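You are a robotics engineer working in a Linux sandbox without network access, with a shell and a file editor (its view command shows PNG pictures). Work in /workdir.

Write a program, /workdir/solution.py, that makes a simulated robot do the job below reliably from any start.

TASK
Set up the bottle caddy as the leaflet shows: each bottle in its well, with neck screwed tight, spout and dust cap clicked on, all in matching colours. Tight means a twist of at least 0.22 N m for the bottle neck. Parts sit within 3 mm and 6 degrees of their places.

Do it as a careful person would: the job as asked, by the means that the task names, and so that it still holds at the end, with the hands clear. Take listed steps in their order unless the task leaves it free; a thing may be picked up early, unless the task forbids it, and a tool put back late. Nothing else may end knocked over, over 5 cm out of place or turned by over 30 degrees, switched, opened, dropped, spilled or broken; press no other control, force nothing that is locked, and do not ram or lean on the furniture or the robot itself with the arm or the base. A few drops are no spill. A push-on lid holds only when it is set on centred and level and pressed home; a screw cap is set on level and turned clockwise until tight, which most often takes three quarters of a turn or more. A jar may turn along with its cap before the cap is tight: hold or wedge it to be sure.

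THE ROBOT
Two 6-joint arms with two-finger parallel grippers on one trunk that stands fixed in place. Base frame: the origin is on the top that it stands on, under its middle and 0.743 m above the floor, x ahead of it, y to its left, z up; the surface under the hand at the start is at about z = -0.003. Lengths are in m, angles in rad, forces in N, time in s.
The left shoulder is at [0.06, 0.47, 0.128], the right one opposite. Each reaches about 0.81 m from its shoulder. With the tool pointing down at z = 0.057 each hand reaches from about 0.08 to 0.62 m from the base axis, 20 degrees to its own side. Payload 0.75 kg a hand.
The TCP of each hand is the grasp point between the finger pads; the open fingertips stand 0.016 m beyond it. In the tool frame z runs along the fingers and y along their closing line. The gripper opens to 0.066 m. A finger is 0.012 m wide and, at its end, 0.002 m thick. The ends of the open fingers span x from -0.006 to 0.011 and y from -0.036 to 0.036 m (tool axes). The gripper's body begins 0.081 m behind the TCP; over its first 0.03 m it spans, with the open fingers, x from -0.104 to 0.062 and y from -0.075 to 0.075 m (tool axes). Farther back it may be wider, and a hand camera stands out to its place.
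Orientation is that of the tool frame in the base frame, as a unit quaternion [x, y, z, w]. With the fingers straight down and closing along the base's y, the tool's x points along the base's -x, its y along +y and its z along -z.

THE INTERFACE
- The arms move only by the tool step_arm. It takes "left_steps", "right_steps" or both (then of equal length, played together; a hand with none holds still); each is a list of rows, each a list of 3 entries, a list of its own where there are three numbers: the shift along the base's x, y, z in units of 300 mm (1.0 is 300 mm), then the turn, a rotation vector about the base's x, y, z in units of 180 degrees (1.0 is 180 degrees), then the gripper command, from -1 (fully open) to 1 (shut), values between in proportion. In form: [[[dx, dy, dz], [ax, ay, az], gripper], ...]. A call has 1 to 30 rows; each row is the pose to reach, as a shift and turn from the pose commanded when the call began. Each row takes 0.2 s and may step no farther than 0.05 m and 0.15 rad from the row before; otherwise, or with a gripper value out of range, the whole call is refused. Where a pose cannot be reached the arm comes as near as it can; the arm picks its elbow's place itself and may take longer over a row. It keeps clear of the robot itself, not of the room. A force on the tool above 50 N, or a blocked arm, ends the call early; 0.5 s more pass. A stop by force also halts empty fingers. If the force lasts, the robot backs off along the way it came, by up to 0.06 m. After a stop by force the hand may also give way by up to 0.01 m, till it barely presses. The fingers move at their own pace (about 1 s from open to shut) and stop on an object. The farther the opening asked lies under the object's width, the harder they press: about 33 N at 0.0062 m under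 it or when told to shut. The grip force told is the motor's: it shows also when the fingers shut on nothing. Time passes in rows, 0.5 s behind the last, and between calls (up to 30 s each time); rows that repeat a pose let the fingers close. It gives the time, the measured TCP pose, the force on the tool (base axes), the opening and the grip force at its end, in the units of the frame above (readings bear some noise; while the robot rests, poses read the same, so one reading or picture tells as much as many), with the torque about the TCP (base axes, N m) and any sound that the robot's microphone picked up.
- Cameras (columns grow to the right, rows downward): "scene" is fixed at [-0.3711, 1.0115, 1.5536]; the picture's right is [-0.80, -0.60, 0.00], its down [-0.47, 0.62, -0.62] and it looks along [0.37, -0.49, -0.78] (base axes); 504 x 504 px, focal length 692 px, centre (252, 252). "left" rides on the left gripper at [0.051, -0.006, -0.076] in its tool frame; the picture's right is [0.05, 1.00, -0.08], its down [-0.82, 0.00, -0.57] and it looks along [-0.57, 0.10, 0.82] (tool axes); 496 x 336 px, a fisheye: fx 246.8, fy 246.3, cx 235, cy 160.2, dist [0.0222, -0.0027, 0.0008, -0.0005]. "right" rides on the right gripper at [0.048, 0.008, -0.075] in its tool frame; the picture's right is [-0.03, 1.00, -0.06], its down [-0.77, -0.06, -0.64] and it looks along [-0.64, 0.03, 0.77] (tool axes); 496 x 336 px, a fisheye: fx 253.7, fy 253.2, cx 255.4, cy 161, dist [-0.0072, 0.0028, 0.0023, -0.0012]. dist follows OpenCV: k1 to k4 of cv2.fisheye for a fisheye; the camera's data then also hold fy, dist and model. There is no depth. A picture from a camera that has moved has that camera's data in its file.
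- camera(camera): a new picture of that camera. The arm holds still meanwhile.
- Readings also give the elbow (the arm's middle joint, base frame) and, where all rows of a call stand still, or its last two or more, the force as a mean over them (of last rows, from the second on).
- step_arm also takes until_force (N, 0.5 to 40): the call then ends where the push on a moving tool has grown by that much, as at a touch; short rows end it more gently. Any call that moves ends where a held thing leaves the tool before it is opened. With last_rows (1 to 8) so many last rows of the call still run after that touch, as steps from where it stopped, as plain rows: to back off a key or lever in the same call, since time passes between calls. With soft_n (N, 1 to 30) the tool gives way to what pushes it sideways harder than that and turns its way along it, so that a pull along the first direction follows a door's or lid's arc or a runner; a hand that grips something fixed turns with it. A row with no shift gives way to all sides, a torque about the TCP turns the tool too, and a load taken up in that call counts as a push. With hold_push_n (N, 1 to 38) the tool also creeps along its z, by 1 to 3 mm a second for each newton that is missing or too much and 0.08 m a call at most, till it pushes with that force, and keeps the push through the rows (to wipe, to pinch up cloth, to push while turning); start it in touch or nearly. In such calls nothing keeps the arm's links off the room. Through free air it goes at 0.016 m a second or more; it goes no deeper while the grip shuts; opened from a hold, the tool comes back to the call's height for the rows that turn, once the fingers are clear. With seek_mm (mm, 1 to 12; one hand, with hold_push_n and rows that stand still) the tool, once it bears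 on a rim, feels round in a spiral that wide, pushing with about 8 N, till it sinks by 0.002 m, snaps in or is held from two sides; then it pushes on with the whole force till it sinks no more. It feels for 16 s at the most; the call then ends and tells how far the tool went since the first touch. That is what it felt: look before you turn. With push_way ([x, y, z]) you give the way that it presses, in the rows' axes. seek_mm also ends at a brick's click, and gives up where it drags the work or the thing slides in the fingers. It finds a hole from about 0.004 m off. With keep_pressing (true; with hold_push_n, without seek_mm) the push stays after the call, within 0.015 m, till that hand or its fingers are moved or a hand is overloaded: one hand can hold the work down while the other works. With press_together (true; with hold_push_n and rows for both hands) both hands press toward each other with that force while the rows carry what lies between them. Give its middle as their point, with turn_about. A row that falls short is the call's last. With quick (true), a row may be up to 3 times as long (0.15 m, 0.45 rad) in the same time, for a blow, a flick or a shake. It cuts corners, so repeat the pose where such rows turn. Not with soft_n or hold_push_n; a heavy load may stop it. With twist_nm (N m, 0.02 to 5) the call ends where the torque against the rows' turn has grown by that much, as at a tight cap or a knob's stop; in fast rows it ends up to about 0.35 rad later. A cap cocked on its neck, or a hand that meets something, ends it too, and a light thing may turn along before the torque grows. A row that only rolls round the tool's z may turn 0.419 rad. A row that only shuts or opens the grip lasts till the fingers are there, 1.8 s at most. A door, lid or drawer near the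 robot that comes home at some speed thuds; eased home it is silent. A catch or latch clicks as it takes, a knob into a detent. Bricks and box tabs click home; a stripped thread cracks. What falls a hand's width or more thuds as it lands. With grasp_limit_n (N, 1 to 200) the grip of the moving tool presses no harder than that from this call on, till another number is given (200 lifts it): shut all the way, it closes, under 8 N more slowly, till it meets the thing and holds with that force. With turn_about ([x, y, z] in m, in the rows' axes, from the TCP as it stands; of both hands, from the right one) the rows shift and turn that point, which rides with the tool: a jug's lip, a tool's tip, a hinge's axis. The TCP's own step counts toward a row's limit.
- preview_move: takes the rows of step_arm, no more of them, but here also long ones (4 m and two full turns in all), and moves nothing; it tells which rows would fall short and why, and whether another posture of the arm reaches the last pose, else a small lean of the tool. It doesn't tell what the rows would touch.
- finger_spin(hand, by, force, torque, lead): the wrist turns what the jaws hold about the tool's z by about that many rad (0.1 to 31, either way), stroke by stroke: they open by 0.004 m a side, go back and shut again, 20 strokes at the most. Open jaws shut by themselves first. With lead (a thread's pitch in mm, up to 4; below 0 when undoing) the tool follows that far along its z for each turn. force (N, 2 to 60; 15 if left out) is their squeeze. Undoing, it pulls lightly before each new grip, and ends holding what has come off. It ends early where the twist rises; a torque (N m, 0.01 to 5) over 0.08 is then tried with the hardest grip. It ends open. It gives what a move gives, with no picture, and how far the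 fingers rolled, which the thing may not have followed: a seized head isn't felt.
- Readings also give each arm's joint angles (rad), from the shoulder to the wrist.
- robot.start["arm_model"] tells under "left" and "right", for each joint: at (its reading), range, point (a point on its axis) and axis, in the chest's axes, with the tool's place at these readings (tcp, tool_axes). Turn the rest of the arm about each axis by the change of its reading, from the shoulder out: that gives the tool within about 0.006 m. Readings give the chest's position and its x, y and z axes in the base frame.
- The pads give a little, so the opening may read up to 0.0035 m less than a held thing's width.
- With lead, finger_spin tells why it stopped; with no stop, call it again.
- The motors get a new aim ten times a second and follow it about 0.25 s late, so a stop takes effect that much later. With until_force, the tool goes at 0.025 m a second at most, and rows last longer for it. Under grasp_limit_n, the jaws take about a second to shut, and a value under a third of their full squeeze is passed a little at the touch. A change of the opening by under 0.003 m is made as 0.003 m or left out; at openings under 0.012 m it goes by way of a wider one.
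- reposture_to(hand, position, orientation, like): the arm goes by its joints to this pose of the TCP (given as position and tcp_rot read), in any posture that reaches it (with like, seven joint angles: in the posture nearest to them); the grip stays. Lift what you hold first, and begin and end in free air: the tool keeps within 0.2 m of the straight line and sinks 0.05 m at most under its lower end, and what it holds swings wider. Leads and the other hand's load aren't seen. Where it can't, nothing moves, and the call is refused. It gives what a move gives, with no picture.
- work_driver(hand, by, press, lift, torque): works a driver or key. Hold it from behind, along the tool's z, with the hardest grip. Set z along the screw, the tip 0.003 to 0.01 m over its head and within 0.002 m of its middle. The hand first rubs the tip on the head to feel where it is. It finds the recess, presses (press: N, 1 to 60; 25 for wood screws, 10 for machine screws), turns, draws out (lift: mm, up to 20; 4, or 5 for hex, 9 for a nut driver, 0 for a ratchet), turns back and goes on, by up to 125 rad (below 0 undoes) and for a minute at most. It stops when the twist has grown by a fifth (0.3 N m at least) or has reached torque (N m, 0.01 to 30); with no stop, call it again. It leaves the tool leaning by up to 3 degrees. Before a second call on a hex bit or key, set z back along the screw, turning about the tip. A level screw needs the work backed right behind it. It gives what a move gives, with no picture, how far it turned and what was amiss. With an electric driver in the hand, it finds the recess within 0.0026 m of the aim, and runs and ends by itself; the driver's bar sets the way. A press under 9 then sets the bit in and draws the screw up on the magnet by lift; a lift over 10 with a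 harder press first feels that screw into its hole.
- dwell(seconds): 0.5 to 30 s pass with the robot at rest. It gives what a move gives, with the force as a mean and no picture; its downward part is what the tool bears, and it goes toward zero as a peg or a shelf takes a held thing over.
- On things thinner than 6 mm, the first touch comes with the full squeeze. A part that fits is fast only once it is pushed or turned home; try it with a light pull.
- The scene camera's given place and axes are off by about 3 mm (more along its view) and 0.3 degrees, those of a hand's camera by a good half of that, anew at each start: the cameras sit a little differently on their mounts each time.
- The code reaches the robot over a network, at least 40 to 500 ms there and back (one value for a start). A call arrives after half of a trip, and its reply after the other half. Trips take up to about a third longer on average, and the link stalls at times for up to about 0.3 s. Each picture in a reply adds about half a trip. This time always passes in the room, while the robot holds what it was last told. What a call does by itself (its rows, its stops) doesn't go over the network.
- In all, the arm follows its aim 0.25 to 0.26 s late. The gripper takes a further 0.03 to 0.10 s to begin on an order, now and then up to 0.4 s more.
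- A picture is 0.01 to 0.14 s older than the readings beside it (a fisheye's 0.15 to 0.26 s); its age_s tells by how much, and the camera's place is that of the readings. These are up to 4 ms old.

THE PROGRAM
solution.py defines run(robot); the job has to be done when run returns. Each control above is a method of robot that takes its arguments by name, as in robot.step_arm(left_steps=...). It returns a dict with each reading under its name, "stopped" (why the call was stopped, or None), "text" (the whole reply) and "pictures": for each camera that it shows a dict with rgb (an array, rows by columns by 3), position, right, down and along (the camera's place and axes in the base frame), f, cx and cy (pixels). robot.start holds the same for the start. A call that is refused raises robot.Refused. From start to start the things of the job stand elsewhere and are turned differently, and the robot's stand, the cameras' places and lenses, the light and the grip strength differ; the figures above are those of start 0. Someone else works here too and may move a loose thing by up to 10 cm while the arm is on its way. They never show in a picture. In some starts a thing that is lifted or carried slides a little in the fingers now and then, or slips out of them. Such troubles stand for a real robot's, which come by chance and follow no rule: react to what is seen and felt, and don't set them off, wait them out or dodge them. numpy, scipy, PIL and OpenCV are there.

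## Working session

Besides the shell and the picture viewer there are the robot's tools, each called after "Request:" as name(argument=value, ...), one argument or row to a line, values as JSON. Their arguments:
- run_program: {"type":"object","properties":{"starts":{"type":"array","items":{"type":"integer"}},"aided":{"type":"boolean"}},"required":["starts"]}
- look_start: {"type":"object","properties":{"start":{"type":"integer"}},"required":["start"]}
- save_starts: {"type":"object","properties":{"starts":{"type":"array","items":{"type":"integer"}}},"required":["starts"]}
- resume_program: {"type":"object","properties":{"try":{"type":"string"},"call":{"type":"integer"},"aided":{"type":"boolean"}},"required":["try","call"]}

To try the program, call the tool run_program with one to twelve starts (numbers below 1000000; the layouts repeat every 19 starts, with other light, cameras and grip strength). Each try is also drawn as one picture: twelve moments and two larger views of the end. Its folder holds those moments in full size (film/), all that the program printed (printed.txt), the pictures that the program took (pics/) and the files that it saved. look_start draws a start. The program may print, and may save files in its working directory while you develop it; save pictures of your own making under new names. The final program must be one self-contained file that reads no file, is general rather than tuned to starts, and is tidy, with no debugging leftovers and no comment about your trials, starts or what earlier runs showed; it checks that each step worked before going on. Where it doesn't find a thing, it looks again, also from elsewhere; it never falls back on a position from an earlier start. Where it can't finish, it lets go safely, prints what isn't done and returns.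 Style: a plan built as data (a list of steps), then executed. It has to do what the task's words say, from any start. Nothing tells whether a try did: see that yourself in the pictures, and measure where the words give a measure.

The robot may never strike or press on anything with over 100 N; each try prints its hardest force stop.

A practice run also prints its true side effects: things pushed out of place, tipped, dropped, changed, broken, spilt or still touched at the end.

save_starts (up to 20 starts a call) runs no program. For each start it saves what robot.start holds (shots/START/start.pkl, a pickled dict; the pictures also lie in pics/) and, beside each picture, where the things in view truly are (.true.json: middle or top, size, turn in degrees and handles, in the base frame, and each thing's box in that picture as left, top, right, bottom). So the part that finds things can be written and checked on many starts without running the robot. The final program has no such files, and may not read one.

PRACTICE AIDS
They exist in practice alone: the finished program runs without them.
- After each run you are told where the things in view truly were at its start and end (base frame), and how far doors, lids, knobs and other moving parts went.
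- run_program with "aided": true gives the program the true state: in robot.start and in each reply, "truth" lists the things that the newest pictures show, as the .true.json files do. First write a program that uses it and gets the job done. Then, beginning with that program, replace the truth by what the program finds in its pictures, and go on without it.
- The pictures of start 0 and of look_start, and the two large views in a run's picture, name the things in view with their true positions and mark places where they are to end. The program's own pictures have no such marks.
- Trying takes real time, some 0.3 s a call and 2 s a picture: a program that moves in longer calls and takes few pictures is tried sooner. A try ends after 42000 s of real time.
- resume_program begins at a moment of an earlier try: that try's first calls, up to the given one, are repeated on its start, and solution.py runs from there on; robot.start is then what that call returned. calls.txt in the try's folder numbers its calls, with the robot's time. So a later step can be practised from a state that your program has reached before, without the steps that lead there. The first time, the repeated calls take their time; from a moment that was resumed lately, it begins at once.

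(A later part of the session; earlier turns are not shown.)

```bash
cd /workdir && cat src/70_handling.py src/60_hands.py src/90_plan.py
```

```text
# ---------------------------------------------------------------- taking and leaving parts

def same_turn(thing, found):
    """The pose found, but a round thing keeps its turn about its axis."""
    return found.pose if thing.kind in ("bottle", "caddy") else frame(found.axis, thing.pose[:3, 1], found.pose[:3, 3])


def check_lean(choice):
    """Makes sure that the part has not swung in the fingers since the choice was made."""
    if choice.arm.hold[:3, 2] @ choice.tool[2, :3] < np.cos(15 * DEG):
        raise Setback(f"the {choice.arm.load} has swung in the fingers")


class Handling(Hands):
    """Takes, carries and sets down parts."""

    def refit(self, thing, views, others, spread, reaches=(4, 2, 1), least=FOUND / 2):
        """The thing's pose as these views show it."""
        found, score = fit(thing, views, others, spread, reaches)
        note("    refit", thing, len(views), round(score, 2), ((found.centre - thing.centre) / MM).round(1), (gap(found.pose, thing.pose)[1] / DEG).round(1), snap(found, views[-1], others))
        if score < least:
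            raise Setback(f"the {thing} is not where it should be")
        return same_turn(thing, found)

    def close_in(self, part, choice):
        """Brings the open fingers round the part, correcting the way by pictures."""
        if self.carrier:
            raise Setback(f"a hand still holds the {self.carrier.load}")
        arm, views = choice.arm, []
        arm.opening = FULL_OPENING
        self.come_over(arm, part.pose @ choice.tool @ shift(-Z * 0.06))
        arm.opening = choice.opening
        self.reach(arm, part.pose @ choice.tool @ shift(-Z * 0.06))
        others, spread = self.room.others(part), STANDING if abs(part.axis[2]) > 0.998 else LYING
        loose = part not in self.room.fitted
        least = self.room.demand(part, PLAIN if loose else FOUND / 2)
        for back, reaches in ((0.022, (9, 5, 2, 1)), (0.0, (4, 2, 1))):
            views.append(self.look(arm))
            part.pose = self.refit(part, views, others, spread, reaches, FOUND / 2 if back else least)
            if loose and not back and wrong_way_round(part, views, others, 0.05):
                part.pose = flipped(part).pose
                raise Surprise(f"the {part} lies the other way round")
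            arm.settle(shift(Z * 4 * MM) @ part.pose @ choice.tool @ shift(-Z * back))
        part.pose = self.refit(part, [views[-1], self.look(arm)], others, spread)
        if length(gap(part.pose @ choice.tool, arm.pose)[0][:2]) > 2 * MM:
            arm.settle(shift(Z * 4 * MM) @ part.pose @ choice.tool)
        arm.lower(part.pose @ choice.tool)
        if length(gap(part.pose @ choice.tool, arm.pose)[0] * [1, 1, 0.9]) > 6 * MM:
            raise Setback(f"the fingers did not get round the {part}")

    def take(self, part, choice):
        arm, part.pose = choice.arm, choice.place
        tips = carry(part.pose @ choice.tool, hand_bulk(choice.opening)[:, :3])
        lift = max(0, 3.8 * MM - tips[:, 2].min() + part.bottom)
        choice = choice._replace(tool=shift(lift * part.pose[2, :3]) @ choice.tool)
        self.close_in(part, choice)
        grip, hold = CARRYING[part.kind], inverse(choice.tool)
        widest = (part.height if endwise(hold) else grip.width * MM * part.size) + 3.5 * MM
        arm.grip(0.0, grasp_limit_n=grip.squeeze)
        if arm.width > widest:  # the fingertips may drag on the table
            arm.line(shift(Z * 1.5 * MM) @ arm.tool(arm.meant), 0.15, free=False)
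            arm.grip(0.0, grasp_limit_n=grip.squeeze)
        note("    took", part, arm.width / MM, widest / MM - 3.5, arm.read("grasp_force"), lift / MM, arm.read("force"))
        if not 0.45 * grip.width * MM < arm.width < widest:
            self.let_go(arm, choice.opening, part)
            raise Setback(f"the fingers did not close rightly on the {part}")
        move, spin = gap(inverse(arm.pose) @ part.pose @ choice.tool, np.eye(4))
        arm.hold = shift(move * [1, 0, 1]) @ turn(Y, spin[1]) @ hold  # the pads centre the part and turn it their way
        arm.load, arm.match, arm.span = part, SURE, arm.width
        arm.line(shift(Z * 0.05) @ arm.tool(arm.meant))
        self.check_hold(arm)

    def check_hold(self, arm, *others, least=0.0):
        """Measures how the part sits in the hand. Returns the view."""
        part, view = arm.load, self.look(arm)
        if not arm.holds_on:
            raise Setback(f"the {part} is not in the hand")
        if part.kind == "bottle":  # its sides lie flat on the pads
            part.pose = view.tool @ turn(np.cross(arm.hold[:3, :3] @ arm.hold[1, :3].round(), Y)) @ arm.hold
        found, score = find_held(part, view, others, arm.match)
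        note("    hold", part, round(score, 2), ((found.centre - part.centre) @ view.tool[:3, :3] / MM).round(1), (gap(found.pose, part.pose)[1] @ view.tool[:3, :3] / DEG).round(1), snap(found, view, others))
        if score < least:
            raise Setback(f"the {part} cannot be made out in the hand")
        if score > FOUND / 2:
            part.pose, arm.match = same_turn(part, found), max(score, 0.9 * arm.match)
        view.hold = arm.hold = inverse(view.tool) @ part.pose
        return view

    def let_go(self, arm, opening, part=None):
        """Opens the fingers and draws them back; first sideways, off the part, as long as that goes along with one of them."""
        if arm.load:
            arm.load.pose, arm.load = arm.pose @ arm.hold, None
        arm.grip(opening)
        tool, others = arm.tool(arm.meant), self.room.others(part)
        for _ in range(3 if part else 0):
            part, score = fit(part, [self.look(arm)], others, RELEASED, (10, 5, 2, 1), tool[:3, :3])
            aside = carry(inverse(arm.pose), part.centre)[1]
            note("    released", score, aside / MM, arm.read("force"))
            if score < FOUND or abs(aside) < 4.2 * MM or arm.support > BRUSH:
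                break
            tool = shift(Z * MM) @ tool @ shift(Y * np.clip(0.75 * aside, -5 * MM, 5 * MM))
            arm.line(tool, 0.2, free=False)
        arm.line(tool @ shift(-Z * 0.04))

    def put_down(self, choice):
        arm, part = choice.arm, choice.arm.load
        place = choice.place @ choice.tool @ arm.hold
        self.come_over(arm, shift(Z * 0.03) @ place @ inverse(arm.hold))
        self.reach(arm, shift(Z * 0.03) @ place @ inverse(arm.hold))
        self.check_hold(arm)
        check_lean(choice)
        arm.line(shift(Z * 0.014) @ place @ inverse(arm.hold))
        arm.lower(shift(-Z * 0.003) @ place @ inverse(arm.hold))
        self.let_go(arm, choice.opening, part)
        part.pose = self.refit(part, [self.look(arm)], self.room.others(part), LYING, (6, 3, 1))

    def fetch(self, part):
        """Gets the part into a hand that can take it to its seat. Returns how."""
        for _ in range(4):
            transfer = Transfer(self.room, self.arms, part)
            if all(arm.load is not part for arm in self.arms):
                self.take(part, transfer.taking())
            choice = (transfer.setting_down if self.carrier.has_slipped else transfer.leaving)(self.carrier)
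            if np.allclose(choice.place, self.room.seat(part)):
                return choice
            self.put_down(choice)
        raise Setback(f"no hand got the {part} in a fitting grip")

    def has_caught(self, arm, base, others):
        """Lifts a neck a little. If the bottle comes along, the thread has caught, and both are lowered again."""
        tool = arm.pose
        arm.line(shift(Z * 0.009) @ tool, 0.2, free=False)
        view = self.look(arm)
        guesses = [base, base.at(view.tool @ inverse(tool) @ base.pose)]
        found, _ = best_of(fit(guess, [view], others, IN_CADDY, (6, 3, 1)) for guess in guesses)
        note("    caught?", _, ((found.centre - base.centre) / MM).round(1), ((view.tool - tool)[:3, 3] / MM).round(1), snap(found, view, others), truly(self, arm.load))
        caught = (found.centre - base.centre)[2] > (view.tool - tool)[2, 3] / 2
        if caught:
            arm.lower(tool)
        return caught

    def enter(self, choice, place, aside):
        """Lines the held part up over what takes it, and lowers it. Returns whether it is seen to go in."""
        arm, part = choice.arm, choice.arm.load
        base, others = self.room.base(part)
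        offset, depth, loose = inverse(base.pose) @ place, SEATS[part.kind].depth * MM * part.size, SEATS[part.kind].loose * MM
        for height, reaches in ((0.016, (9, 5, 2, 1)), (0.008, (4, 2, 1)), (0.004, (3, 1.5, 1))):
            view = self.check_hold(arm, base, least=(height < 0.005) * self.room.demand(part, 0.25))
            base.pose = self.refit(base, [view], others, IN_CADDY, reaches)
            check_lean(choice)
            seat = shift(aside) @ base.pose @ offset
            arm.settle(shift(Z * (depth + height)) @ seat @ inverse(arm.hold), arm.hold[:3, 3])
        hold = arm.hold
        self.link.clicked.discard(part)
        for height in np.linspace(depth, loose - 3 * MM, 2 + int(depth / 0.014))[1:]:
            arm.lower(shift(Z * height) @ seat @ inverse(hold), depth - height - 1.5 * MM)
            if self.link.snapped:
                break
            self.check_hold(arm, base)
            miss, rest = gap(part.pose, seat)[0], max(height, loose)
            note("    in", height / MM, (miss / MM).round(1), np.arccos(part.axis[2].clip(-1, 1)) / DEG, truly(self, part))
            sunk = height - 5 * MM < miss[2] < rest + min(0.62 * (depth - rest), 9 * MM)
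            if not sunk or length(miss[:2]) > SEATS[part.kind].play * MM:
                if part.kind == "neck" and self.has_caught(arm, base, others):
                    break
                arm.line(shift(Z * (depth + 0.025)) @ seat @ inverse(hold))
                return False
        return True
# ---------------------------------------------------------------- moving and looking

# Hand poses for the left arm, mirrored for the right one: x, y, z, yaw and pitch in degrees.
HOME = (0.36, 0.40, 0.28, 0, 0)
SURVEY = [(0.43, 0.27, 0.31, 70, 40), (0.38, 0.26, 0.31, 85, 20), (0.33, 0.38, 0.28, 110, -20), (0.12, 0.07, 0.29, 0, 10),
          (0.15, 0.11, 0.30, 0, -20), (0.18, 0.08, 0.24, 10, -20), (0.48, 0.15, 0.25, 0, -20), (0.14, 0.19, 0.28, -150, 40),
          (0.23, 0.15, 0.32, -150, 40), (0.48, 0.08, 0.28, -170, 40), (0.48, 0.18, 0.27, -140, 40),
          (0.48, 0.32, 0.29, -180, 40), (0.45, 0.46, 0.31, -90, 30), (0.43, 0.10, 0.24, -70, -30), (0.39, 0.36, 0.26, -40, -10)]

# The space in which a loose part may stand, and what the arms keep out of till they have seen the room.
CLUTTER = fixture("clutter", block(900, 900, -100, 120))
UNSEEN = [CLUTTER, fixture("wall", block(900, 100, 0, 900, y=-650)), fixture("counter", block(900, 200, 0, 225, y=760)),
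          fixture("leaflet", block(10, 330, 0, 340), shift([0.43, 0.03, 0]) @ turn(Y, 30 * DEG)), POLE]


def stance(arm, x, y, z, yaw, pitch):
    return shift([x, y * arm.sign, z]) @ turn(Z, yaw * arm.sign * DEG) @ turn(Y, np.pi + pitch * DEG)


class Hands:
    """Both arms, and the model of the room that they move in. One arm works while the other waits at HOME."""

    def __init__(self, robot):
        self.link = Link(robot)
        self.arms = [Arm(self.link, "left"), Arm(self.link, "right")]
        self.room, self.busy = None, self.arms[1]
        for arm in self.arms:
            arm.start_anew()

    @property
    def carrier(self):
        """The arm that holds a part, if any."""
        return next((arm for arm in self.arms if arm.load), None)

    def space(self, arm, *more):
        """A function that tells how much room the arm and its load have at any joint angles."""
        things = [*self.room.obstacles(arm.load), *more] if self.room else UNSEEN
        loads = [arm.load.at(arm.hold).spheres() + [0, 0, 0, 0.03 * arm.has_slipped]] if arm.load else []
        return lambda q: clearance(*arm.bulk(q, max(arm.width, arm.opening), *loads), things)

    def aloft(self, arm, q):
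        """Joint angles near these at which the arm is above all loose parts."""
        lifts, swings = np.meshgrid(np.arange(0, 0.26, 0.02), np.arange(0, 0.8, 0.05))
        tries = arm.joints_for(arm.within_reach(shift(lifts[..., None] * Z) @ arm.tool(q))) - swings[..., None] * np.eye(6)[1]
        cost = lifts + 0.6 * swings + 9 * (0.02 - self.space(arm, CLUTTER)(tries)).clip(0) + 9 * (arm.leeway(tries) < 0)
        return tries.reshape(-1, 6)[cost.argmin()]

    def travel(self, arm, tool):
        """Takes the arm up, and over the loose parts to above a pose."""
        goal = arm.joints_for(arm.within_reach(tool))
        if self.busy is not arm:
            self.travel(self.busy, stance(self.busy, *HOME))
            self.busy = arm
        start = self.aloft(arm, arm.meant)
        arm.glide([*arm.route(arm.meant, start, self.space(arm)),
                   *arm.route(start, self.aloft(arm, goal), self.space(arm, CLUTTER))])

    def reach(self, arm, tool):
        arm.glide(arm.route(arm.meant, arm.joints_for(arm.within_reach(tool)), self.space(arm)))

    def look(self, arm):
        view = View(arm, self.link("camera", camera=arm.side)["pictures"][arm.side])
        if arm.load:
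            arm.load.pose = view.tool @ arm.hold
        return view

    def survey(self):
        """Looks over the whole table, and makes or renews the model of it."""
        views = []
        for arm, place in itertools.product(self.arms, SURVEY + [HOME]):
            arm.opening = arm.opening if arm.load else FULL_OPENING
            self.travel(arm, stance(arm, *place))
            views.append(self.look(arm))
        note(setattr(self, "overview", views))
        if self.room:
            self.room.renew(views)
        else:
            self.room = Room(self.arms, views)

    def look_round(self, point, others):
        """Views of a point from up to three sides."""
        sides = turn(Z, np.arange(0, 360, 20) * DEG)[:, None] @ turn(Y, np.array([160, 180, 200, 225]) * DEG)
        tools, options, views = shift(point) @ sides.reshape(-1, 4, 4) @ shift([0.035, 0, -0.18]), [], []
        for arm in (arm for arm in self.arms if not arm.load):
            arm.opening, q = FULL_OPENING, arm.joints_for(tools)
            for tool in tools[(arm.leeway(q) > 0.03) & (self.space(arm, CLUTTER)(q) > 0.02)]:
                eye = carry(tool, arm.mount[:3, 3])
                hidden = any(thing.entry(eye, unit(point - eye)[None]).min() < length(point - eye) - 0.02 for thing in others)
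                options.append((arm, tool, eye, hidden))

        def worth(arm, _, eye, hidden):
            return min([0.14] + [length(eye - view.eye) for view in views]) - 0.03 * (arm is not self.busy) - hidden

        for _ in range(min(3, len(options))):
            arm, tool, *_ = max(options, key=lambda option: worth(*option))
            self.travel(arm, tool)
            views.append(self.look(arm))
        return views

    def locate(self, part):
        """Looks for the part round where it was last known to be. Returns the views."""
        over_caddy = self.room.caddy.lies_under(part.centre)
        point = np.append(part.centre[:2], min(part.centre[2], self.room.seat(part)[2, 3] if over_caddy else 0.03))
        views = self.look_round(point, self.room.others(part))
        self.room.relocate(part, views)
        return views

    def come_over(self, arm, tool):
        """Takes the arm to above a pose, and makes sure from there that nothing has been moved."""
        self.travel(arm, tool)
        view = self.look(arm)
        if clearance(self.room.on_table(tool[None, :3, 3]), np.zeros(1), [self.room.caddy]) < 0.02:
            self.room.follow_caddy([view])
        for part in self.room.missing(view):
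            before = part.centre
            self.locate(part)
            if part in self.room.lost or length(part.centre - before) > 8 * MM:
                raise (Setback if part in self.room.lost else Surprise)(f"the {part} has been moved")
            self.travel(arm, tool)
# ---------------------------------------------------------------- the plan

Step = namedtuple("Step", "stage action kind colour")
LEAFLET = {"bottle": ["insert"], "neck": ["insert", "tighten"], "spout": ["insert", "click"],
           "cap": ["insert", "click"], "jigger": ["insert"]}
PLAN = [Step(0, "clear", kind, colour) for kind, colour in PARTS if kind != "bottle"] + [
    Step(stage, action, kind, colour) for stage, (wanted, actions) in enumerate(LEAFLET.items(), 1)
    for kind, colour in PARTS if kind == wanted for action in actions]
ATTEMPTS = 8


def execute(job, plan):
    """Works through the plan and returns the steps not done. After a setback a part waits till its stage's end."""
    todo, undone, setbacks = list(plan), [], Counter()
    while todo:
        step = todo[0]
        part = job.room.parts[step.kind, step.colour]
        note("STEP", step.action, part, checkpoint(job) if step.stage else "")
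        try:
            job.perform(step.action, part)
            todo.remove(step)
        except MISHAPS as setback:
            print(f"{step.action} {part}: {setback}")
            note("SETBACK", step.action, part, setback, "" if isinstance(setback, Setback) else traceback.format_exc())
            setbacks[step.stage, part] += 1
            count = setbacks[step.stage, part]
            if isinstance(setback, Surprise) and count < ATTEMPTS:
                continue
            with suppress(*MISHAPS):
                job.recover(part, thorough=count % 3 == 2)
            own = [s for s in plan if s._replace(action=step.action) == step]
            todo = [s for s in todo if s not in own]
            if count < (ATTEMPTS if step.stage else 2):
                todo = sorted(todo + own, key=lambda s: s.stage)
            elif step.stage:
                undone += own[own.index(step):] + [s for s in todo if s.colour == step.colour]
                todo = [s for s in todo if s not in undone]
    return undone


def run(robot):
    job, undone = Job(robot), [step for step in PLAN if step.stage]
    try:
        job.survey()
        undone = execute(job, PLAN)
        job.withdraw()
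    except MISHAPS as setback:
        note(traceback.format_exc())
        print(setback)
    print("Not done: " + ", ".join(f"{s.action} {s.colour} {s.kind}" for s in undone) if undone else "The caddy is set up.")
```

```bash
cd /workdir && cat src/57_room.py src/00_head.py
```

```text
# ---------------------------------------------------------------- the room

CELL = 3 * MM
GRID = np.dstack(np.meshgrid(np.arange(-0.2, 0.85, CELL), np.arange(-0.75, 0.75, CELL), -5 * MM)).astype(np.float32)


def fixture(kind, pieces, place=np.eye(4), colour="beech"):
    return Thing(kind, colour, place, shape=Shape(pieces, step=15))


POLE = fixture("pole", lathe((-10, 57), (50, 57), (100, 32), (110, 20), (900, 20)))
ARM_BASE = block(160, 110, 0, 6, x=-48) + block(60, 55, 0, 80, x=-110) + lathe((0, 106), (24, 106), (24, 86), (100, 86), (175, 72))
ARM_GUARD = [[section(-10, 78, 26, 19), section(73, 87, 26, 19)]]  # the robot keeps its hands out of this round a base

# Ever wider searches for a part: the score it needs, at how many places, and in how many ways of resting.
Search = namedtuple("Search", "least count rests")
SEARCHES = [Search(SURE, 3, 1), Search(0.45, 9, 1), Search(FOUND, 6, None)]
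PLATE = 15 * MM  # about how much higher a part lies on a rack or the caddy


def top_view(views):
    """The table's top, as the median of the pictures at each point of GRID."""
    points, layers = GRID.reshape(-1, 3), []
    for view in views:
        pixels = view.project(points).astype(np.float32).reshape(GRID.shape[:2] + (2,))
        seen = (cv2.remap(view.clear_mask(), pixels, None, cv2.INTER_NEAREST) > 0) & (length(GRID - view.eye) < 0.6)
        layers.append(np.where(seen[..., None], view.colours(pixels).clip(0, 254), 255).astype(np.uint8))
    layers = np.sort(layers, axis=0)
    middle = np.take_along_axis(layers, (layers < 255).sum(0)[None] // 2, 0)[0]
    return np.where(middle < 255, middle, 0).astype(np.float32)


def find_oblong(picture, allowed, sizes, angles):
    """Pose and half sides of the rectangle whose four sides show best in the allowed part of the top view."""
    smooth = np.log(cv2.GaussianBlur(picture, (0, 0), 0.8) + 20)
    down, across = np.gradient(smooth, axis=(0, 1))
    best = (-1,)
    for angle in angles:
        axes = turn(Z, angle)[:2, :2].T
        contrast = [np.tanh(length(across * way[0] + down * way[1]) / 0.14) * allowed for way in axes]
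        for half in sizes:
            score, span = allowed * 1.0, int(length(half) / CELL) + 2
            for k, side in itertools.product((0, 1), (-1, 1)):
                ends = (side * half[k] * axes[k] + np.outer([-0.9, 0.9], half[1 - k] * axes[1 - k])) / CELL + span
                line = cv2.line(np.zeros((2 * span + 1,) * 2, np.float32), *ends.round().astype(int).tolist(), 1)
                score *= cv2.filter2D(contrast[k].astype(np.float32), -1, line / line.sum()).clip(0.02) ** (k + 1)
            if score.max() > best[0]:
                best = score.max(), shift(GRID.reshape(-1, 3)[score.argmax()]) @ turn(Z, angle), half
    return best[1:]


def paper_edge(place, views, sideways):
    """At which of these places along its foot the upright white sheet ends."""
    spots = carry(place, (np.outer(sideways, Y)[:, None] + np.outer(np.arange(10, 110, 5), Z * MM)).reshape(-1, 3))
    seen = np.array([view.sees(spots) & (length(view.eye - spots) < 0.5) for view in views])
    white = np.array([likeness(view.colours(view.project(spots)), "white") for view in views])
    share = np.divide(*[np.reshape(tally, (len(views), len(sideways), -1)).sum((0, 2)) for tally in (white * seen, seen + 1e-9)])
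    return sideways[2 + np.argmax(share[:-4] - np.maximum.accumulate(share[::-1])[::-1][4:])]


def find_leaflet(points, views):
    """The leaflet is the leaning plane that holds most of the points seen."""
    points = points[(points[:, 2] > 0.01) & (length(points - [0.55, 0, 0.12]) < 0.45)]
    trios = np.random.default_rng(0).choice(points, (300, 3))
    normals = unit(np.cross(trios[:, 1] - trios[:, 0], trios[:, 2] - trios[:, 0]))
    on = (np.abs(normals @ points.T - dot(normals, trios[:, 0])[:, None]) < 2 * MM) & (np.abs(normals[:, :1]) > 0.5)
    points = points[on[on.sum(1).argmax()]]
    normal = np.linalg.eigh(np.cov(points.T))[1][:, 0]
    across = unit(np.cross(Z, normal * np.sign(normal[0])))
    place = frame(np.cross(normal * np.sign(normal[0]), across), across, points.mean(0))
    low, high = np.percentile(carry(inverse(place), points[points[:, 2] > CLUTTER.height]), [0.5, 99.5], axis=0)
    foot = -(place[2, 3] + 5 * MM) / place[2, 2]
    right, left = [paper_edge(place @ shift(Z * foot), views, y + way * np.arange(-5, 45) * MM) for y, way in ((low[1], -1), (high[1], 1))]
    sheet = block(1, (left - right) / 2 / MM + 2, 0, (high[2] - foot) / MM + 18)
    note("leaflet", (low[1] - right) / MM, (left - high[1]) / MM, (left - right) / MM)
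    return fixture("leaflet", sheet, place @ shift([MM, (left + right) / 2, foot]), "white")


def balance_white(arm, leaflet, views):
    spots = np.random.default_rng(0).uniform(-0.9, 0.9, (300, 3)) * [0, leaflet.shape.radius, leaflet.height / 2]
    spots = leaflet.world(spots + Z * leaflet.height / 2)
    paper = np.vstack([v.colours(v.project(spots))[v.sees(spots)] for v in views if v.arm is arm and leaflet.local(v.eye)[0] < -0.1])
    arm.balance = arm.balance / np.median(paper / (paper.mean(1, keepdims=True) + 1e-6), axis=0).astype(np.float32)


class Room:
    """The furniture and the parts, as the pictures show them."""

    def __init__(self, arms, views):
        self.leaflet = find_leaflet(calibrate(arms, views), views)
        for arm in arms:
            balance_white(arm, self.leaflet, views)
        picture = top_view(views)
        self.caddy = self.find_caddy(picture, views, 14)
        self.find_furniture(picture, arms)
        self.parts = {key: Thing(*key, shift(0.3 * X), self.caddy.size) for key in PARTS}
        self.lost, self.fitted = list(self.parts.values()), []  # fitted are the parts on their seats
        self.racks, self.setbacks, self.blanks = [], Counter(), []  # blanks are where a part was looked for in vain
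        self.find_lost(views, SEARCHES[:1])
        self.find_level()
        self.racks = [self.find_rack(kind, side, picture, views) for kind, side in (("peg rack", 1), ("socket rack", -1))]
        self.lost += [part for part in self.loose() if self.over_plate(part.world(coloured_middle(part)))]
        self.find_lost(views, SEARCHES)
        self.wells = self.read_labels(views)
        note(setattr(self, "picture", picture.clip(0, 255).astype("u1")), self.table.axis, self.wells)

    def find_caddy(self, picture, views, askew):
        middle = (np.abs(GRID[..., :2] - [0.29, 0]) < [0.16, 0.34]).all(-1)
        plate = breadth(SHAPES["caddy"].pieces[0, 0], np.array([X, Y]))
        place, half = find_oblong(picture, middle, np.outer(np.arange(0.9, 1.11, 0.025), plate), (np.arange(-askew, askew + 1, 2) - 90) * DEG)
        caddy, score = fit(Thing("caddy", "walnut", place, half[0] / plate[0]), views, [self.leaflet],
                           [9, 9, 6, 0.1, 0.1, 3, 3], (8, 5, 3, 2, 1))
        note("caddy", caddy.pose[:3, 3], gap(caddy.pose, turn(Z, -np.pi / 2))[1] / DEG, caddy.size, score)
        if score < FOUND:
            raise Setback("the caddy is not in the pictures")
        return caddy

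    def find_furniture(self, picture, arms):
        yaw = np.arctan2(self.caddy.pose[1, 1], self.caddy.pose[0, 1])
        place = find_oblong(picture, picture.any(2), [np.array([0.4, 0.6])], yaw + np.arange(-4, 4.1, 0.5) * DEG)[0]
        place[2, 3] = self.caddy.pose[2, 3]
        self.table = fixture("table", block(400, 600, -100, 0), place)
        stand = block(75, self.leaflet.shape.radius / MM, 0, 3, x=75)
        self.fixtures = [self.leaflet, fixture("stand", stand, frame(Z, self.leaflet.pose[:3, 1], self.leaflet.pose[:3, 3])),
                         fixture("wall", block(900, 100, 0, 900, y=-695), place), POLE,
                         fixture("counter", block(900, 100, 0, 225, y=705) + block(200, 100, 0, 380, x=-300, y=790), place),
                         fixture("shelf", block(100, 900, 0, 250, x=530), place)]
        self.fixtures += [fixture("base", ARM_BASE, shift(arm.shoulder * [1, 1, 0])) for arm in arms]
        self.guards = [fixture("guard", ARM_GUARD, shift(arm.shoulder * [1, 1, 0])) for arm in arms]

    def find_part(self, part, views, search):
        """The best match for the part, and its score."""
        found, best, others = None, 0.0, self.others(part)
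        for tilt, lift in itertools.product(RESTS[part.kind][:search.rests], (PLATE, 0)):
            base = resting(part, tilt, 0, self.on_table(0.3 * X) + Z * lift)
            lying = 0 < tilt < 180
            yaws = np.arange(0, 360, 45) if lying else np.arange(0, 90, 30 if part.kind == "bottle" else 90)
            for move in sightings(base, views, others, search.count):
                middle = move + base.world(coloured_middle(part))
                if best > SURE or lift and not self.over_plate(middle):
                    continue
                close, spread = nearest(views, middle, others, 7), [15, 15, 8, 4, 4, 40, 0] if lying else FLAT
                places = shift(self.on_table(middle) + Z * lift) @ turn(Z, yaws * DEG) @ shift(move - middle * [1, 1, 0] - Z * base.bottom)
                rough = [fit(part.at(place @ base.pose), close[:4], others, spread, (3 + part.reach / MM / 6, 5, 3)) for place in places]
                guess, score = best_of(fit(guess, close, others, spread, (5, 4, 3, 1)) for guess in leading(rough, 3))
                score *= colour_share(guess, close, others) * self.credit(guess.centre, others)
                note("      ", part, lift, guess.centre, len(close), score)
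                found, best = best_of([(found, best), (guess, score)])
        if found and wrong_way_round(found, nearest(views, found.centre, others, 7), others):
            found = flipped(found)
        return found, best

    def credit(self, point, others):
        """0 where no part can be, and under 1 where a close look has found nothing before."""
        on_top = self.table.shape.distance(self.table.local(self.on_table(point))[None])[0] < 0.015
        free = clearance(point[None], np.zeros(1), others) > 0
        return on_top * free * 0.75 ** sum(length(point - blank) < 0.02 for blank in self.blanks)

    def find_lost(self, views, searches):
        for search in searches:
            for part in list(self.lost):
                found, score = self.find_part(part, views, search)
                note("found", part, score, found and found.centre, found and found.axis)
                if score > search.least:
                    part.pose = found.pose
                    self.lost.remove(part)

    def confirm(self, guess, views, others):
        """A part as the views show it near this guess, and the score of that."""
        close = nearest(views, guess.centre, hiders(guess, others), 5)
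        found, score = fit(guess, close, others, [8, 8, 8, 6, 6, 15, 0], (10, 5, 2, 1))
        return found, score * colour_share(found, close, others)

    def relocate(self, part, views):
        """Finds the part where it was, on its seat or anywhere on the table, or else counts it as lost."""
        others = self.others(part)
        tries = [self.confirm(guess, views, others) for guess in (part, part.at(self.seat(part)))]
        if best_of(tries)[1] < SURE:
            tries.append(self.find_part(part, views, SEARCHES[-1]._replace(count=3)))
        found, score = best_of(tries)
        note("relocate", part, [round(float(s), 2) for _, s in tries], part.centre, found.centre, found.axis, [snap(found, v, others) for v in views[:3]])
        self.lost = [other for other in self.lost if other is not part]
        if score > FOUND:
            part.pose = found.pose
        else:
            self.lost.append(part)
            self.blanks.append(part.centre)

    def move_caddy(self, place):
        for thing in [*self.fitted, self.caddy]:
            thing.pose = place @ inverse(self.caddy.pose) @ thing.pose

    def follow_caddy(self, views):
        """Keeps track of the caddy, which creeps as it is worked on and may have been pushed."""
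        others, spread = self.others(self.caddy), [4, 4, 0, 0, 0, 2, 0]
        found, score = fit(self.caddy, views, others, spread, (9, 5, 2, 1))
        if score < 0.45:
            pushes = np.array(list(itertools.product([-0.012, 0, 0.012], [-0.024, -0.012, 0, 0.012, 0.024], [0], [0], [0], [-0.09, 0, 0.09])))
            rough = [fit(self.caddy.at(place), views, others, spread, (9, 5)) for place in nudged(self.caddy.pose, pushes)]
            pushed = best_of(fit(guess, views, others, spread, (5, 3, 2, 1)) for guess in leading(rough, 4))
            note("    pushed?", score, pushed[1])
            found, score = pushed if pushed[1] > max(score + 0.12, PLAIN) else (found, score)
        note("    caddy", round(score, 2), ((found.centre - self.caddy.centre) / MM).round(1), gap(found.pose, turn(Z, -np.pi / 2))[1][2] / DEG)
        if score > FOUND:
            self.move_caddy(found.pose)

    def renew(self, views):
        """Finds the caddy and the loose parts anew."""
        guesses = [self.caddy]
        with suppress(Setback):
            guesses.append(self.caddy.at(self.find_caddy(top_view(views), views, 44).pose))
        self.move_caddy(best_of(fit(guess, views, self.others(self.caddy), FLAT) for guess in guesses)[0].pose)
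        self.lost += [part for part in self.loose() if self.confirm(part, views, self.others(part))[1] < FOUND]
        self.find_lost(views, SEARCHES)

    def missing(self, view):
        """The loose parts that this view should show plainly, and doesn't."""
        near = [part for part in self.loose() if part is not view.load and length(part.centre - view.eye) < 0.25 + 4 * part.reach]
        return [part for part in near if view.sees(part.spheres()[:, :3], self.others(part)).all()
                and colour_share(part, [view], self.others(part)) < 0.4 and self.confirm(part, [view], self.others(part))[1] < 0.12]

    def find_level(self):
        """The table's top is where the caddy and the standing parts have their feet."""
        feet = np.array([t.pose[:3, 3] for t in [self.caddy, *self.parts.values()] if t.axis[2] > 0.9])
        plane = solve(lambda x: feet[:, :2] @ x[:2, None] + x[2] - feet[:, 2:], Z * feet[0], [0.01] * 3, [9 * MM, 2 * MM], MM)
        middle = self.table.centre[:2]
        self.table.pose = frame(np.append(-plane[:2], 1), self.table.pose[:3, 1], np.append(middle, middle @ plane[:2] + plane[2]))

    def find_rack(self, kind, side, picture, views):
        allowed = clearance(GRID[:, :, None] + Z * 9 * MM, np.zeros(1), self.others()) > 7 * MM
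        allowed &= (GRID[..., 1] * side > 0) & (np.abs(self.table.local(GRID)[..., :2]) < [0.39, 0.59]).all(-1)
        plate = breadth(SHAPES[kind].pieces[0, 0], np.array([X, Y])) * self.caddy.size
        places = [find_oblong(picture, allowed, [plate], angles)[0] for angles in np.arange(0, 180, 3).reshape(6, -1) * DEG]
        for _ in range(4):
            racks = [Thing(kind, "beech", pose(p[:3, :3], self.on_table(p[:3, 3])), self.caddy.size) for p in places]
            rack, score = best_of(fit(rack, nearest(views, rack.centre, [], 7), self.others(), FLAT, (9, 5, 2)) for rack in racks)
            note(kind, score, rack.centre)
            places = nudged(rack.pose, np.vstack([np.zeros(6), np.kron([[1], [-1]], np.diag([0.012, 0.01, 0, 0, 0, 0.1])[[0, 1, 5]])]))
        return rack

    def read_labels(self, views):
        """Where along the caddy each colour's well is, by the labels on their fronts."""
        front = np.array([[x, -34.6, z] for x in np.arange(-24, 25, 3) for z in (21, 25, 29, 33)])
        match = np.zeros((4, 4))
        for view, k in itertools.product(views, range(4)):
            spots = self.caddy.world((front + X * WELLS[k]) * MM)
            seen = view.sees(spots, self.others(self.caddy)) & (unit(spots - view.eye) @ self.caddy.pose[:3, 1] > 0.2)
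            match[k] += [likeness(view.colours(view.project(spots)), colour) @ seen for colour in COLOURS]
        note(match.round())
        return {COLOURS[c]: WELLS[k] for k, c in zip(*linear_sum_assignment(-match))}

    def over_plate(self, point):
        return any(thing.lies_under(point) for thing in [self.caddy, *self.racks])

    def on_table(self, points):
        return self.table.world(self.table.local(points) * [1, 1, 0])

    def seat(self, part):
        """The pose in which the part is to end."""
        place = [self.wells.get(part.colour, RING), BEHIND_LABEL, WELL_FLOOR + SEATS[part.kind].height]
        return self.caddy.pose @ shift(np.multiply(place, MM * self.caddy.size))

    def base(self, part):
        """What the part goes onto, as one thing, and all else that may hide it."""
        if part.kind not in BASES:
            return self.caddy.at(self.caddy.pose), self.others(self.caddy)
        below = [other for other in self.fitted if other.colour == part.colour and other is not part]
        place = self.seat(self.parts["bottle", part.colour])
        return Thing("bottle", part.colour, place, part.size, BASES[part.kind]), self.others(*below)

    def demand(self, part, score):
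        """The score to ask of a part; it sinks with each setback, as some parts show poorly in any picture."""
        return FOUND / 2 + (score - FOUND / 2) / (1 + self.setbacks[part])

    def count_fitted(self, part, on_seat):
        self.fitted = [other for other in self.fitted if other is not part] + [part] * on_seat

    def loose(self):
        return [part for part in self.parts.values() if part not in self.fitted + self.lost]

    def obstacles(self, part):
        return [self.table, *self.guards, *self.others(part)]

    def others(self, *left_out):
        """All that is known to stand on the table or round it, but for these things."""
        return [t for t in [self.caddy, *self.fixtures, *self.racks, *self.parts.values()] if t not in [*left_out, *self.lost]]
"""Sets up the bottle caddy: bottles, necks, spouts, dust caps and the jigger, in the leaflet's order.

The hand cameras first survey the table. Those pictures calibrate the arms and give a model of the
furniture and the parts. Each step of PLAN is then planned in that model, guided by close-up
pictures, and checked before the next one begins.
"""
import itertools
from collections import Counter, namedtuple
from contextlib import suppress
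from functools import cached_property

import cv2
import numpy as np
from numpy.linalg import inv as inverse
from scipy.optimize import linear_sum_assignment
from scipy.sparse import coo_matrix
from scipy.sparse.csgraph import connected_components, dijkstra
from scipy.spatial import ConvexHull
from scipy.spatial.transform import Rotation

MM, DEG = 1e-3, np.pi / 180
X, Y, Z = np.eye(3)
COLOURS = ("green", "orange", "red", "yellow")


class Setback(Exception):
    """A step did not work out; it may be tried again."""


class Surprise(Setback):
    """Something lies otherwise than the step was planned for, and it is known how."""


MISHAPS = (Setback, ValueError, IndexError, cv2.error)  # the latter arise where pictures show too little to compute with
```

```bash
cd /workdir && cat pre.sh nt.sh; ls; ls -d runs/035* 2>/dev/null | head -12; sh pre.sh 035_start58 14 "SETBACK" | cut -c1-190 | head -120
```

```text
# pre.sh RUN N regex : the N informative lines before each matching setback, and the relocation after it
grep -v "glide\|settle\|slid?\|^\[[0-9]*\]  *[a-z]* [a-z]* 0\(.015\)\? \[" runs/$1/notes.txt | grep -B$2 "SETBACK.*$3" | sed 's/  */ /g; s/\[ /[/g; s/ \]/]/g' | cut -c1-170
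# nt.sh RUN from to [exclude]
awk -v a=$2 -v b=$3 '{n=substr($1,2)+0} n>=a && n<=b' runs/$1/notes.txt | grep -v "${4:-glide}" | grep -v "^\[[0-9]*\]  *[a-z]* [a-z]* 0\(.015\)\? \[" | sed 's/  */ /g; s/\[ /[/g; s/ \]/]/g' | cut -c1-260
build.py
det.sh
dev_tail.py
dv.py
exp
lib0.py
nt.sh
pics
pre.sh
py
runs
sh.sh
shots
solution.py
src
start0
sub.py
v
runs/035_start100
runs/035_start101
runs/035_start102
runs/035_start103
runs/035_start104
runs/035_start105
runs/035_start106
runs/035_start38
runs/035_start47
runs/035_start58
```

```bash
cd /workdir && sh pre.sh 035_start58 9 "" | head -90
```

```text
[186] lower -2.319 [-0.3 -1. 4.2] [-0.5 2.4 11.5]
[187] eased -1.519 [-0.2 -1. 4.2] [-1.5 2.6 5.3]
[188] swung? 0.1161 0.1295 0.5385
[188] hold orange bottle 0.12 [0.5 -0.1 -0.3] [-0. 0.4 0.] #31
[189] in -3 [0.6 4.1 0.4] 4.119 ([('bottle', [311, 44, 64], 0)], array([305.6, 48.1, 63.7]))
[191] released 0.3625 -0.81 [-3.2 3.8 -0.6]
[193] pushed? 0.1578 0.1565
[193] caddy 0.16 [0.3 -0. -0.] -5.912
[194] seated 0.69 [-0.5 0.6 -1.] 3.65 #33 ([('bottle', [311, 45, 64], 0)], array([305.6, 48.1, 63.7]))
[194] SETBACK insert orange bottle the orange bottle is not seen on its seat 
--
[850] released 0.6859 -0.256 [1.3 1.7 -0.5]
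[852] caddy 0.67 [0. 1. -0.] -6.783
[852] below 0.62 [-0.9 -1.3 0.8] #200
[853] seated 0.72 [0. -0.9 0.8] 1.052 #201 ([('bottle', [302, -28, 64], 0), ('neck', [302, -28, 124], 0), ('spout', [302, -28, 160], 0)], array([295.9, -25.3, 161.4]))
[853] STEP click red spout checkpoint 853
[853] STEP insert yellow spout checkpoint 853
[853] choice yellow spout [inf, 15.8, inf, 14.1] right -90
[858] refit yellow spout 1 0.66 [3.4 -0.3 0.3] [0.6 -0.2 -10.1] #202
[860] refit yellow spout 2 0.65 [0. 0.1 0.7] [0.7 -0.2 -0.4] #203
[862] SETBACK insert yellow spout the right hand has met something 
[868] relocate yellow spout [0.63, 0.0] [0.3749 -0.3359 0.0194] [0.3748 -0.3363 0.0219] [0.3177 0.9477 -0.0298] ['#204', '#205', '#206']
[868] STEP insert yellow spout checkpoint 868
[868] choice yellow spout [inf, 9.0, inf, 12.0] right 60
[873] refit yellow spout 1 0.64 [-0.4 1. 1.6] [1.9 -0.6 -0.3] #207
[875] refit yellow spout 2 0.71 [0.3 1. 1.] [1.4 -0.4 0.9] #208
[880] refit yellow spout 2 0.74 [-0.2 -0.7 -0.6] [-0. 0. -0.2] #209
[884] SETBACK insert yellow spout the right hand has met something 
--
[1196] lower -3.293 [-1.1 -0. -2.1] [0.2 -2.1 3.4]
[1197] hold orange cap 0.62 [0.3 -0. -0.8] [0.1 -0.2 0.1] #268
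[1198] in 13.11 [-1.4 0. 12.] 0.7502 ([('bottle', [311, 44, 64], 1), ('neck', [310, 44, 124], 1), ('spout', [310, 44, 160], 1), ('cap', [308, 44, 189], 2)], array([302.8,
[1199] lower 7.415 [-0.9 -0.8 10.] [-0.5 -1.1 2.6]
[1200] lower 3.415 [-0.9 -0.8 6.1] [0.7 -0.6 3.]
[1201] lower -0.5852 [-1. -0.6 1.9] [0.1 -0.4 2.7]
[1202] lower -2.585 [-1. -0.6 0.1] [-0.1 -0.9 2.8]
[1203] hold orange cap 0.61 [-0.1 -0.1 -3.9] [-0.1 -7.3 -0.1] #269
[1204] in -1.6 [-6.5 -1.5 1.7] 6.625 ([('bottle', [310, 44, 64], 1), ('neck', [309, 44, 125], 1), ('spout', [309, 44, 160], 1), ('cap', [308, 44, 177], 2)], array([299.7,
[1205] SETBACK insert orange cap the orange cap does not go in 
```

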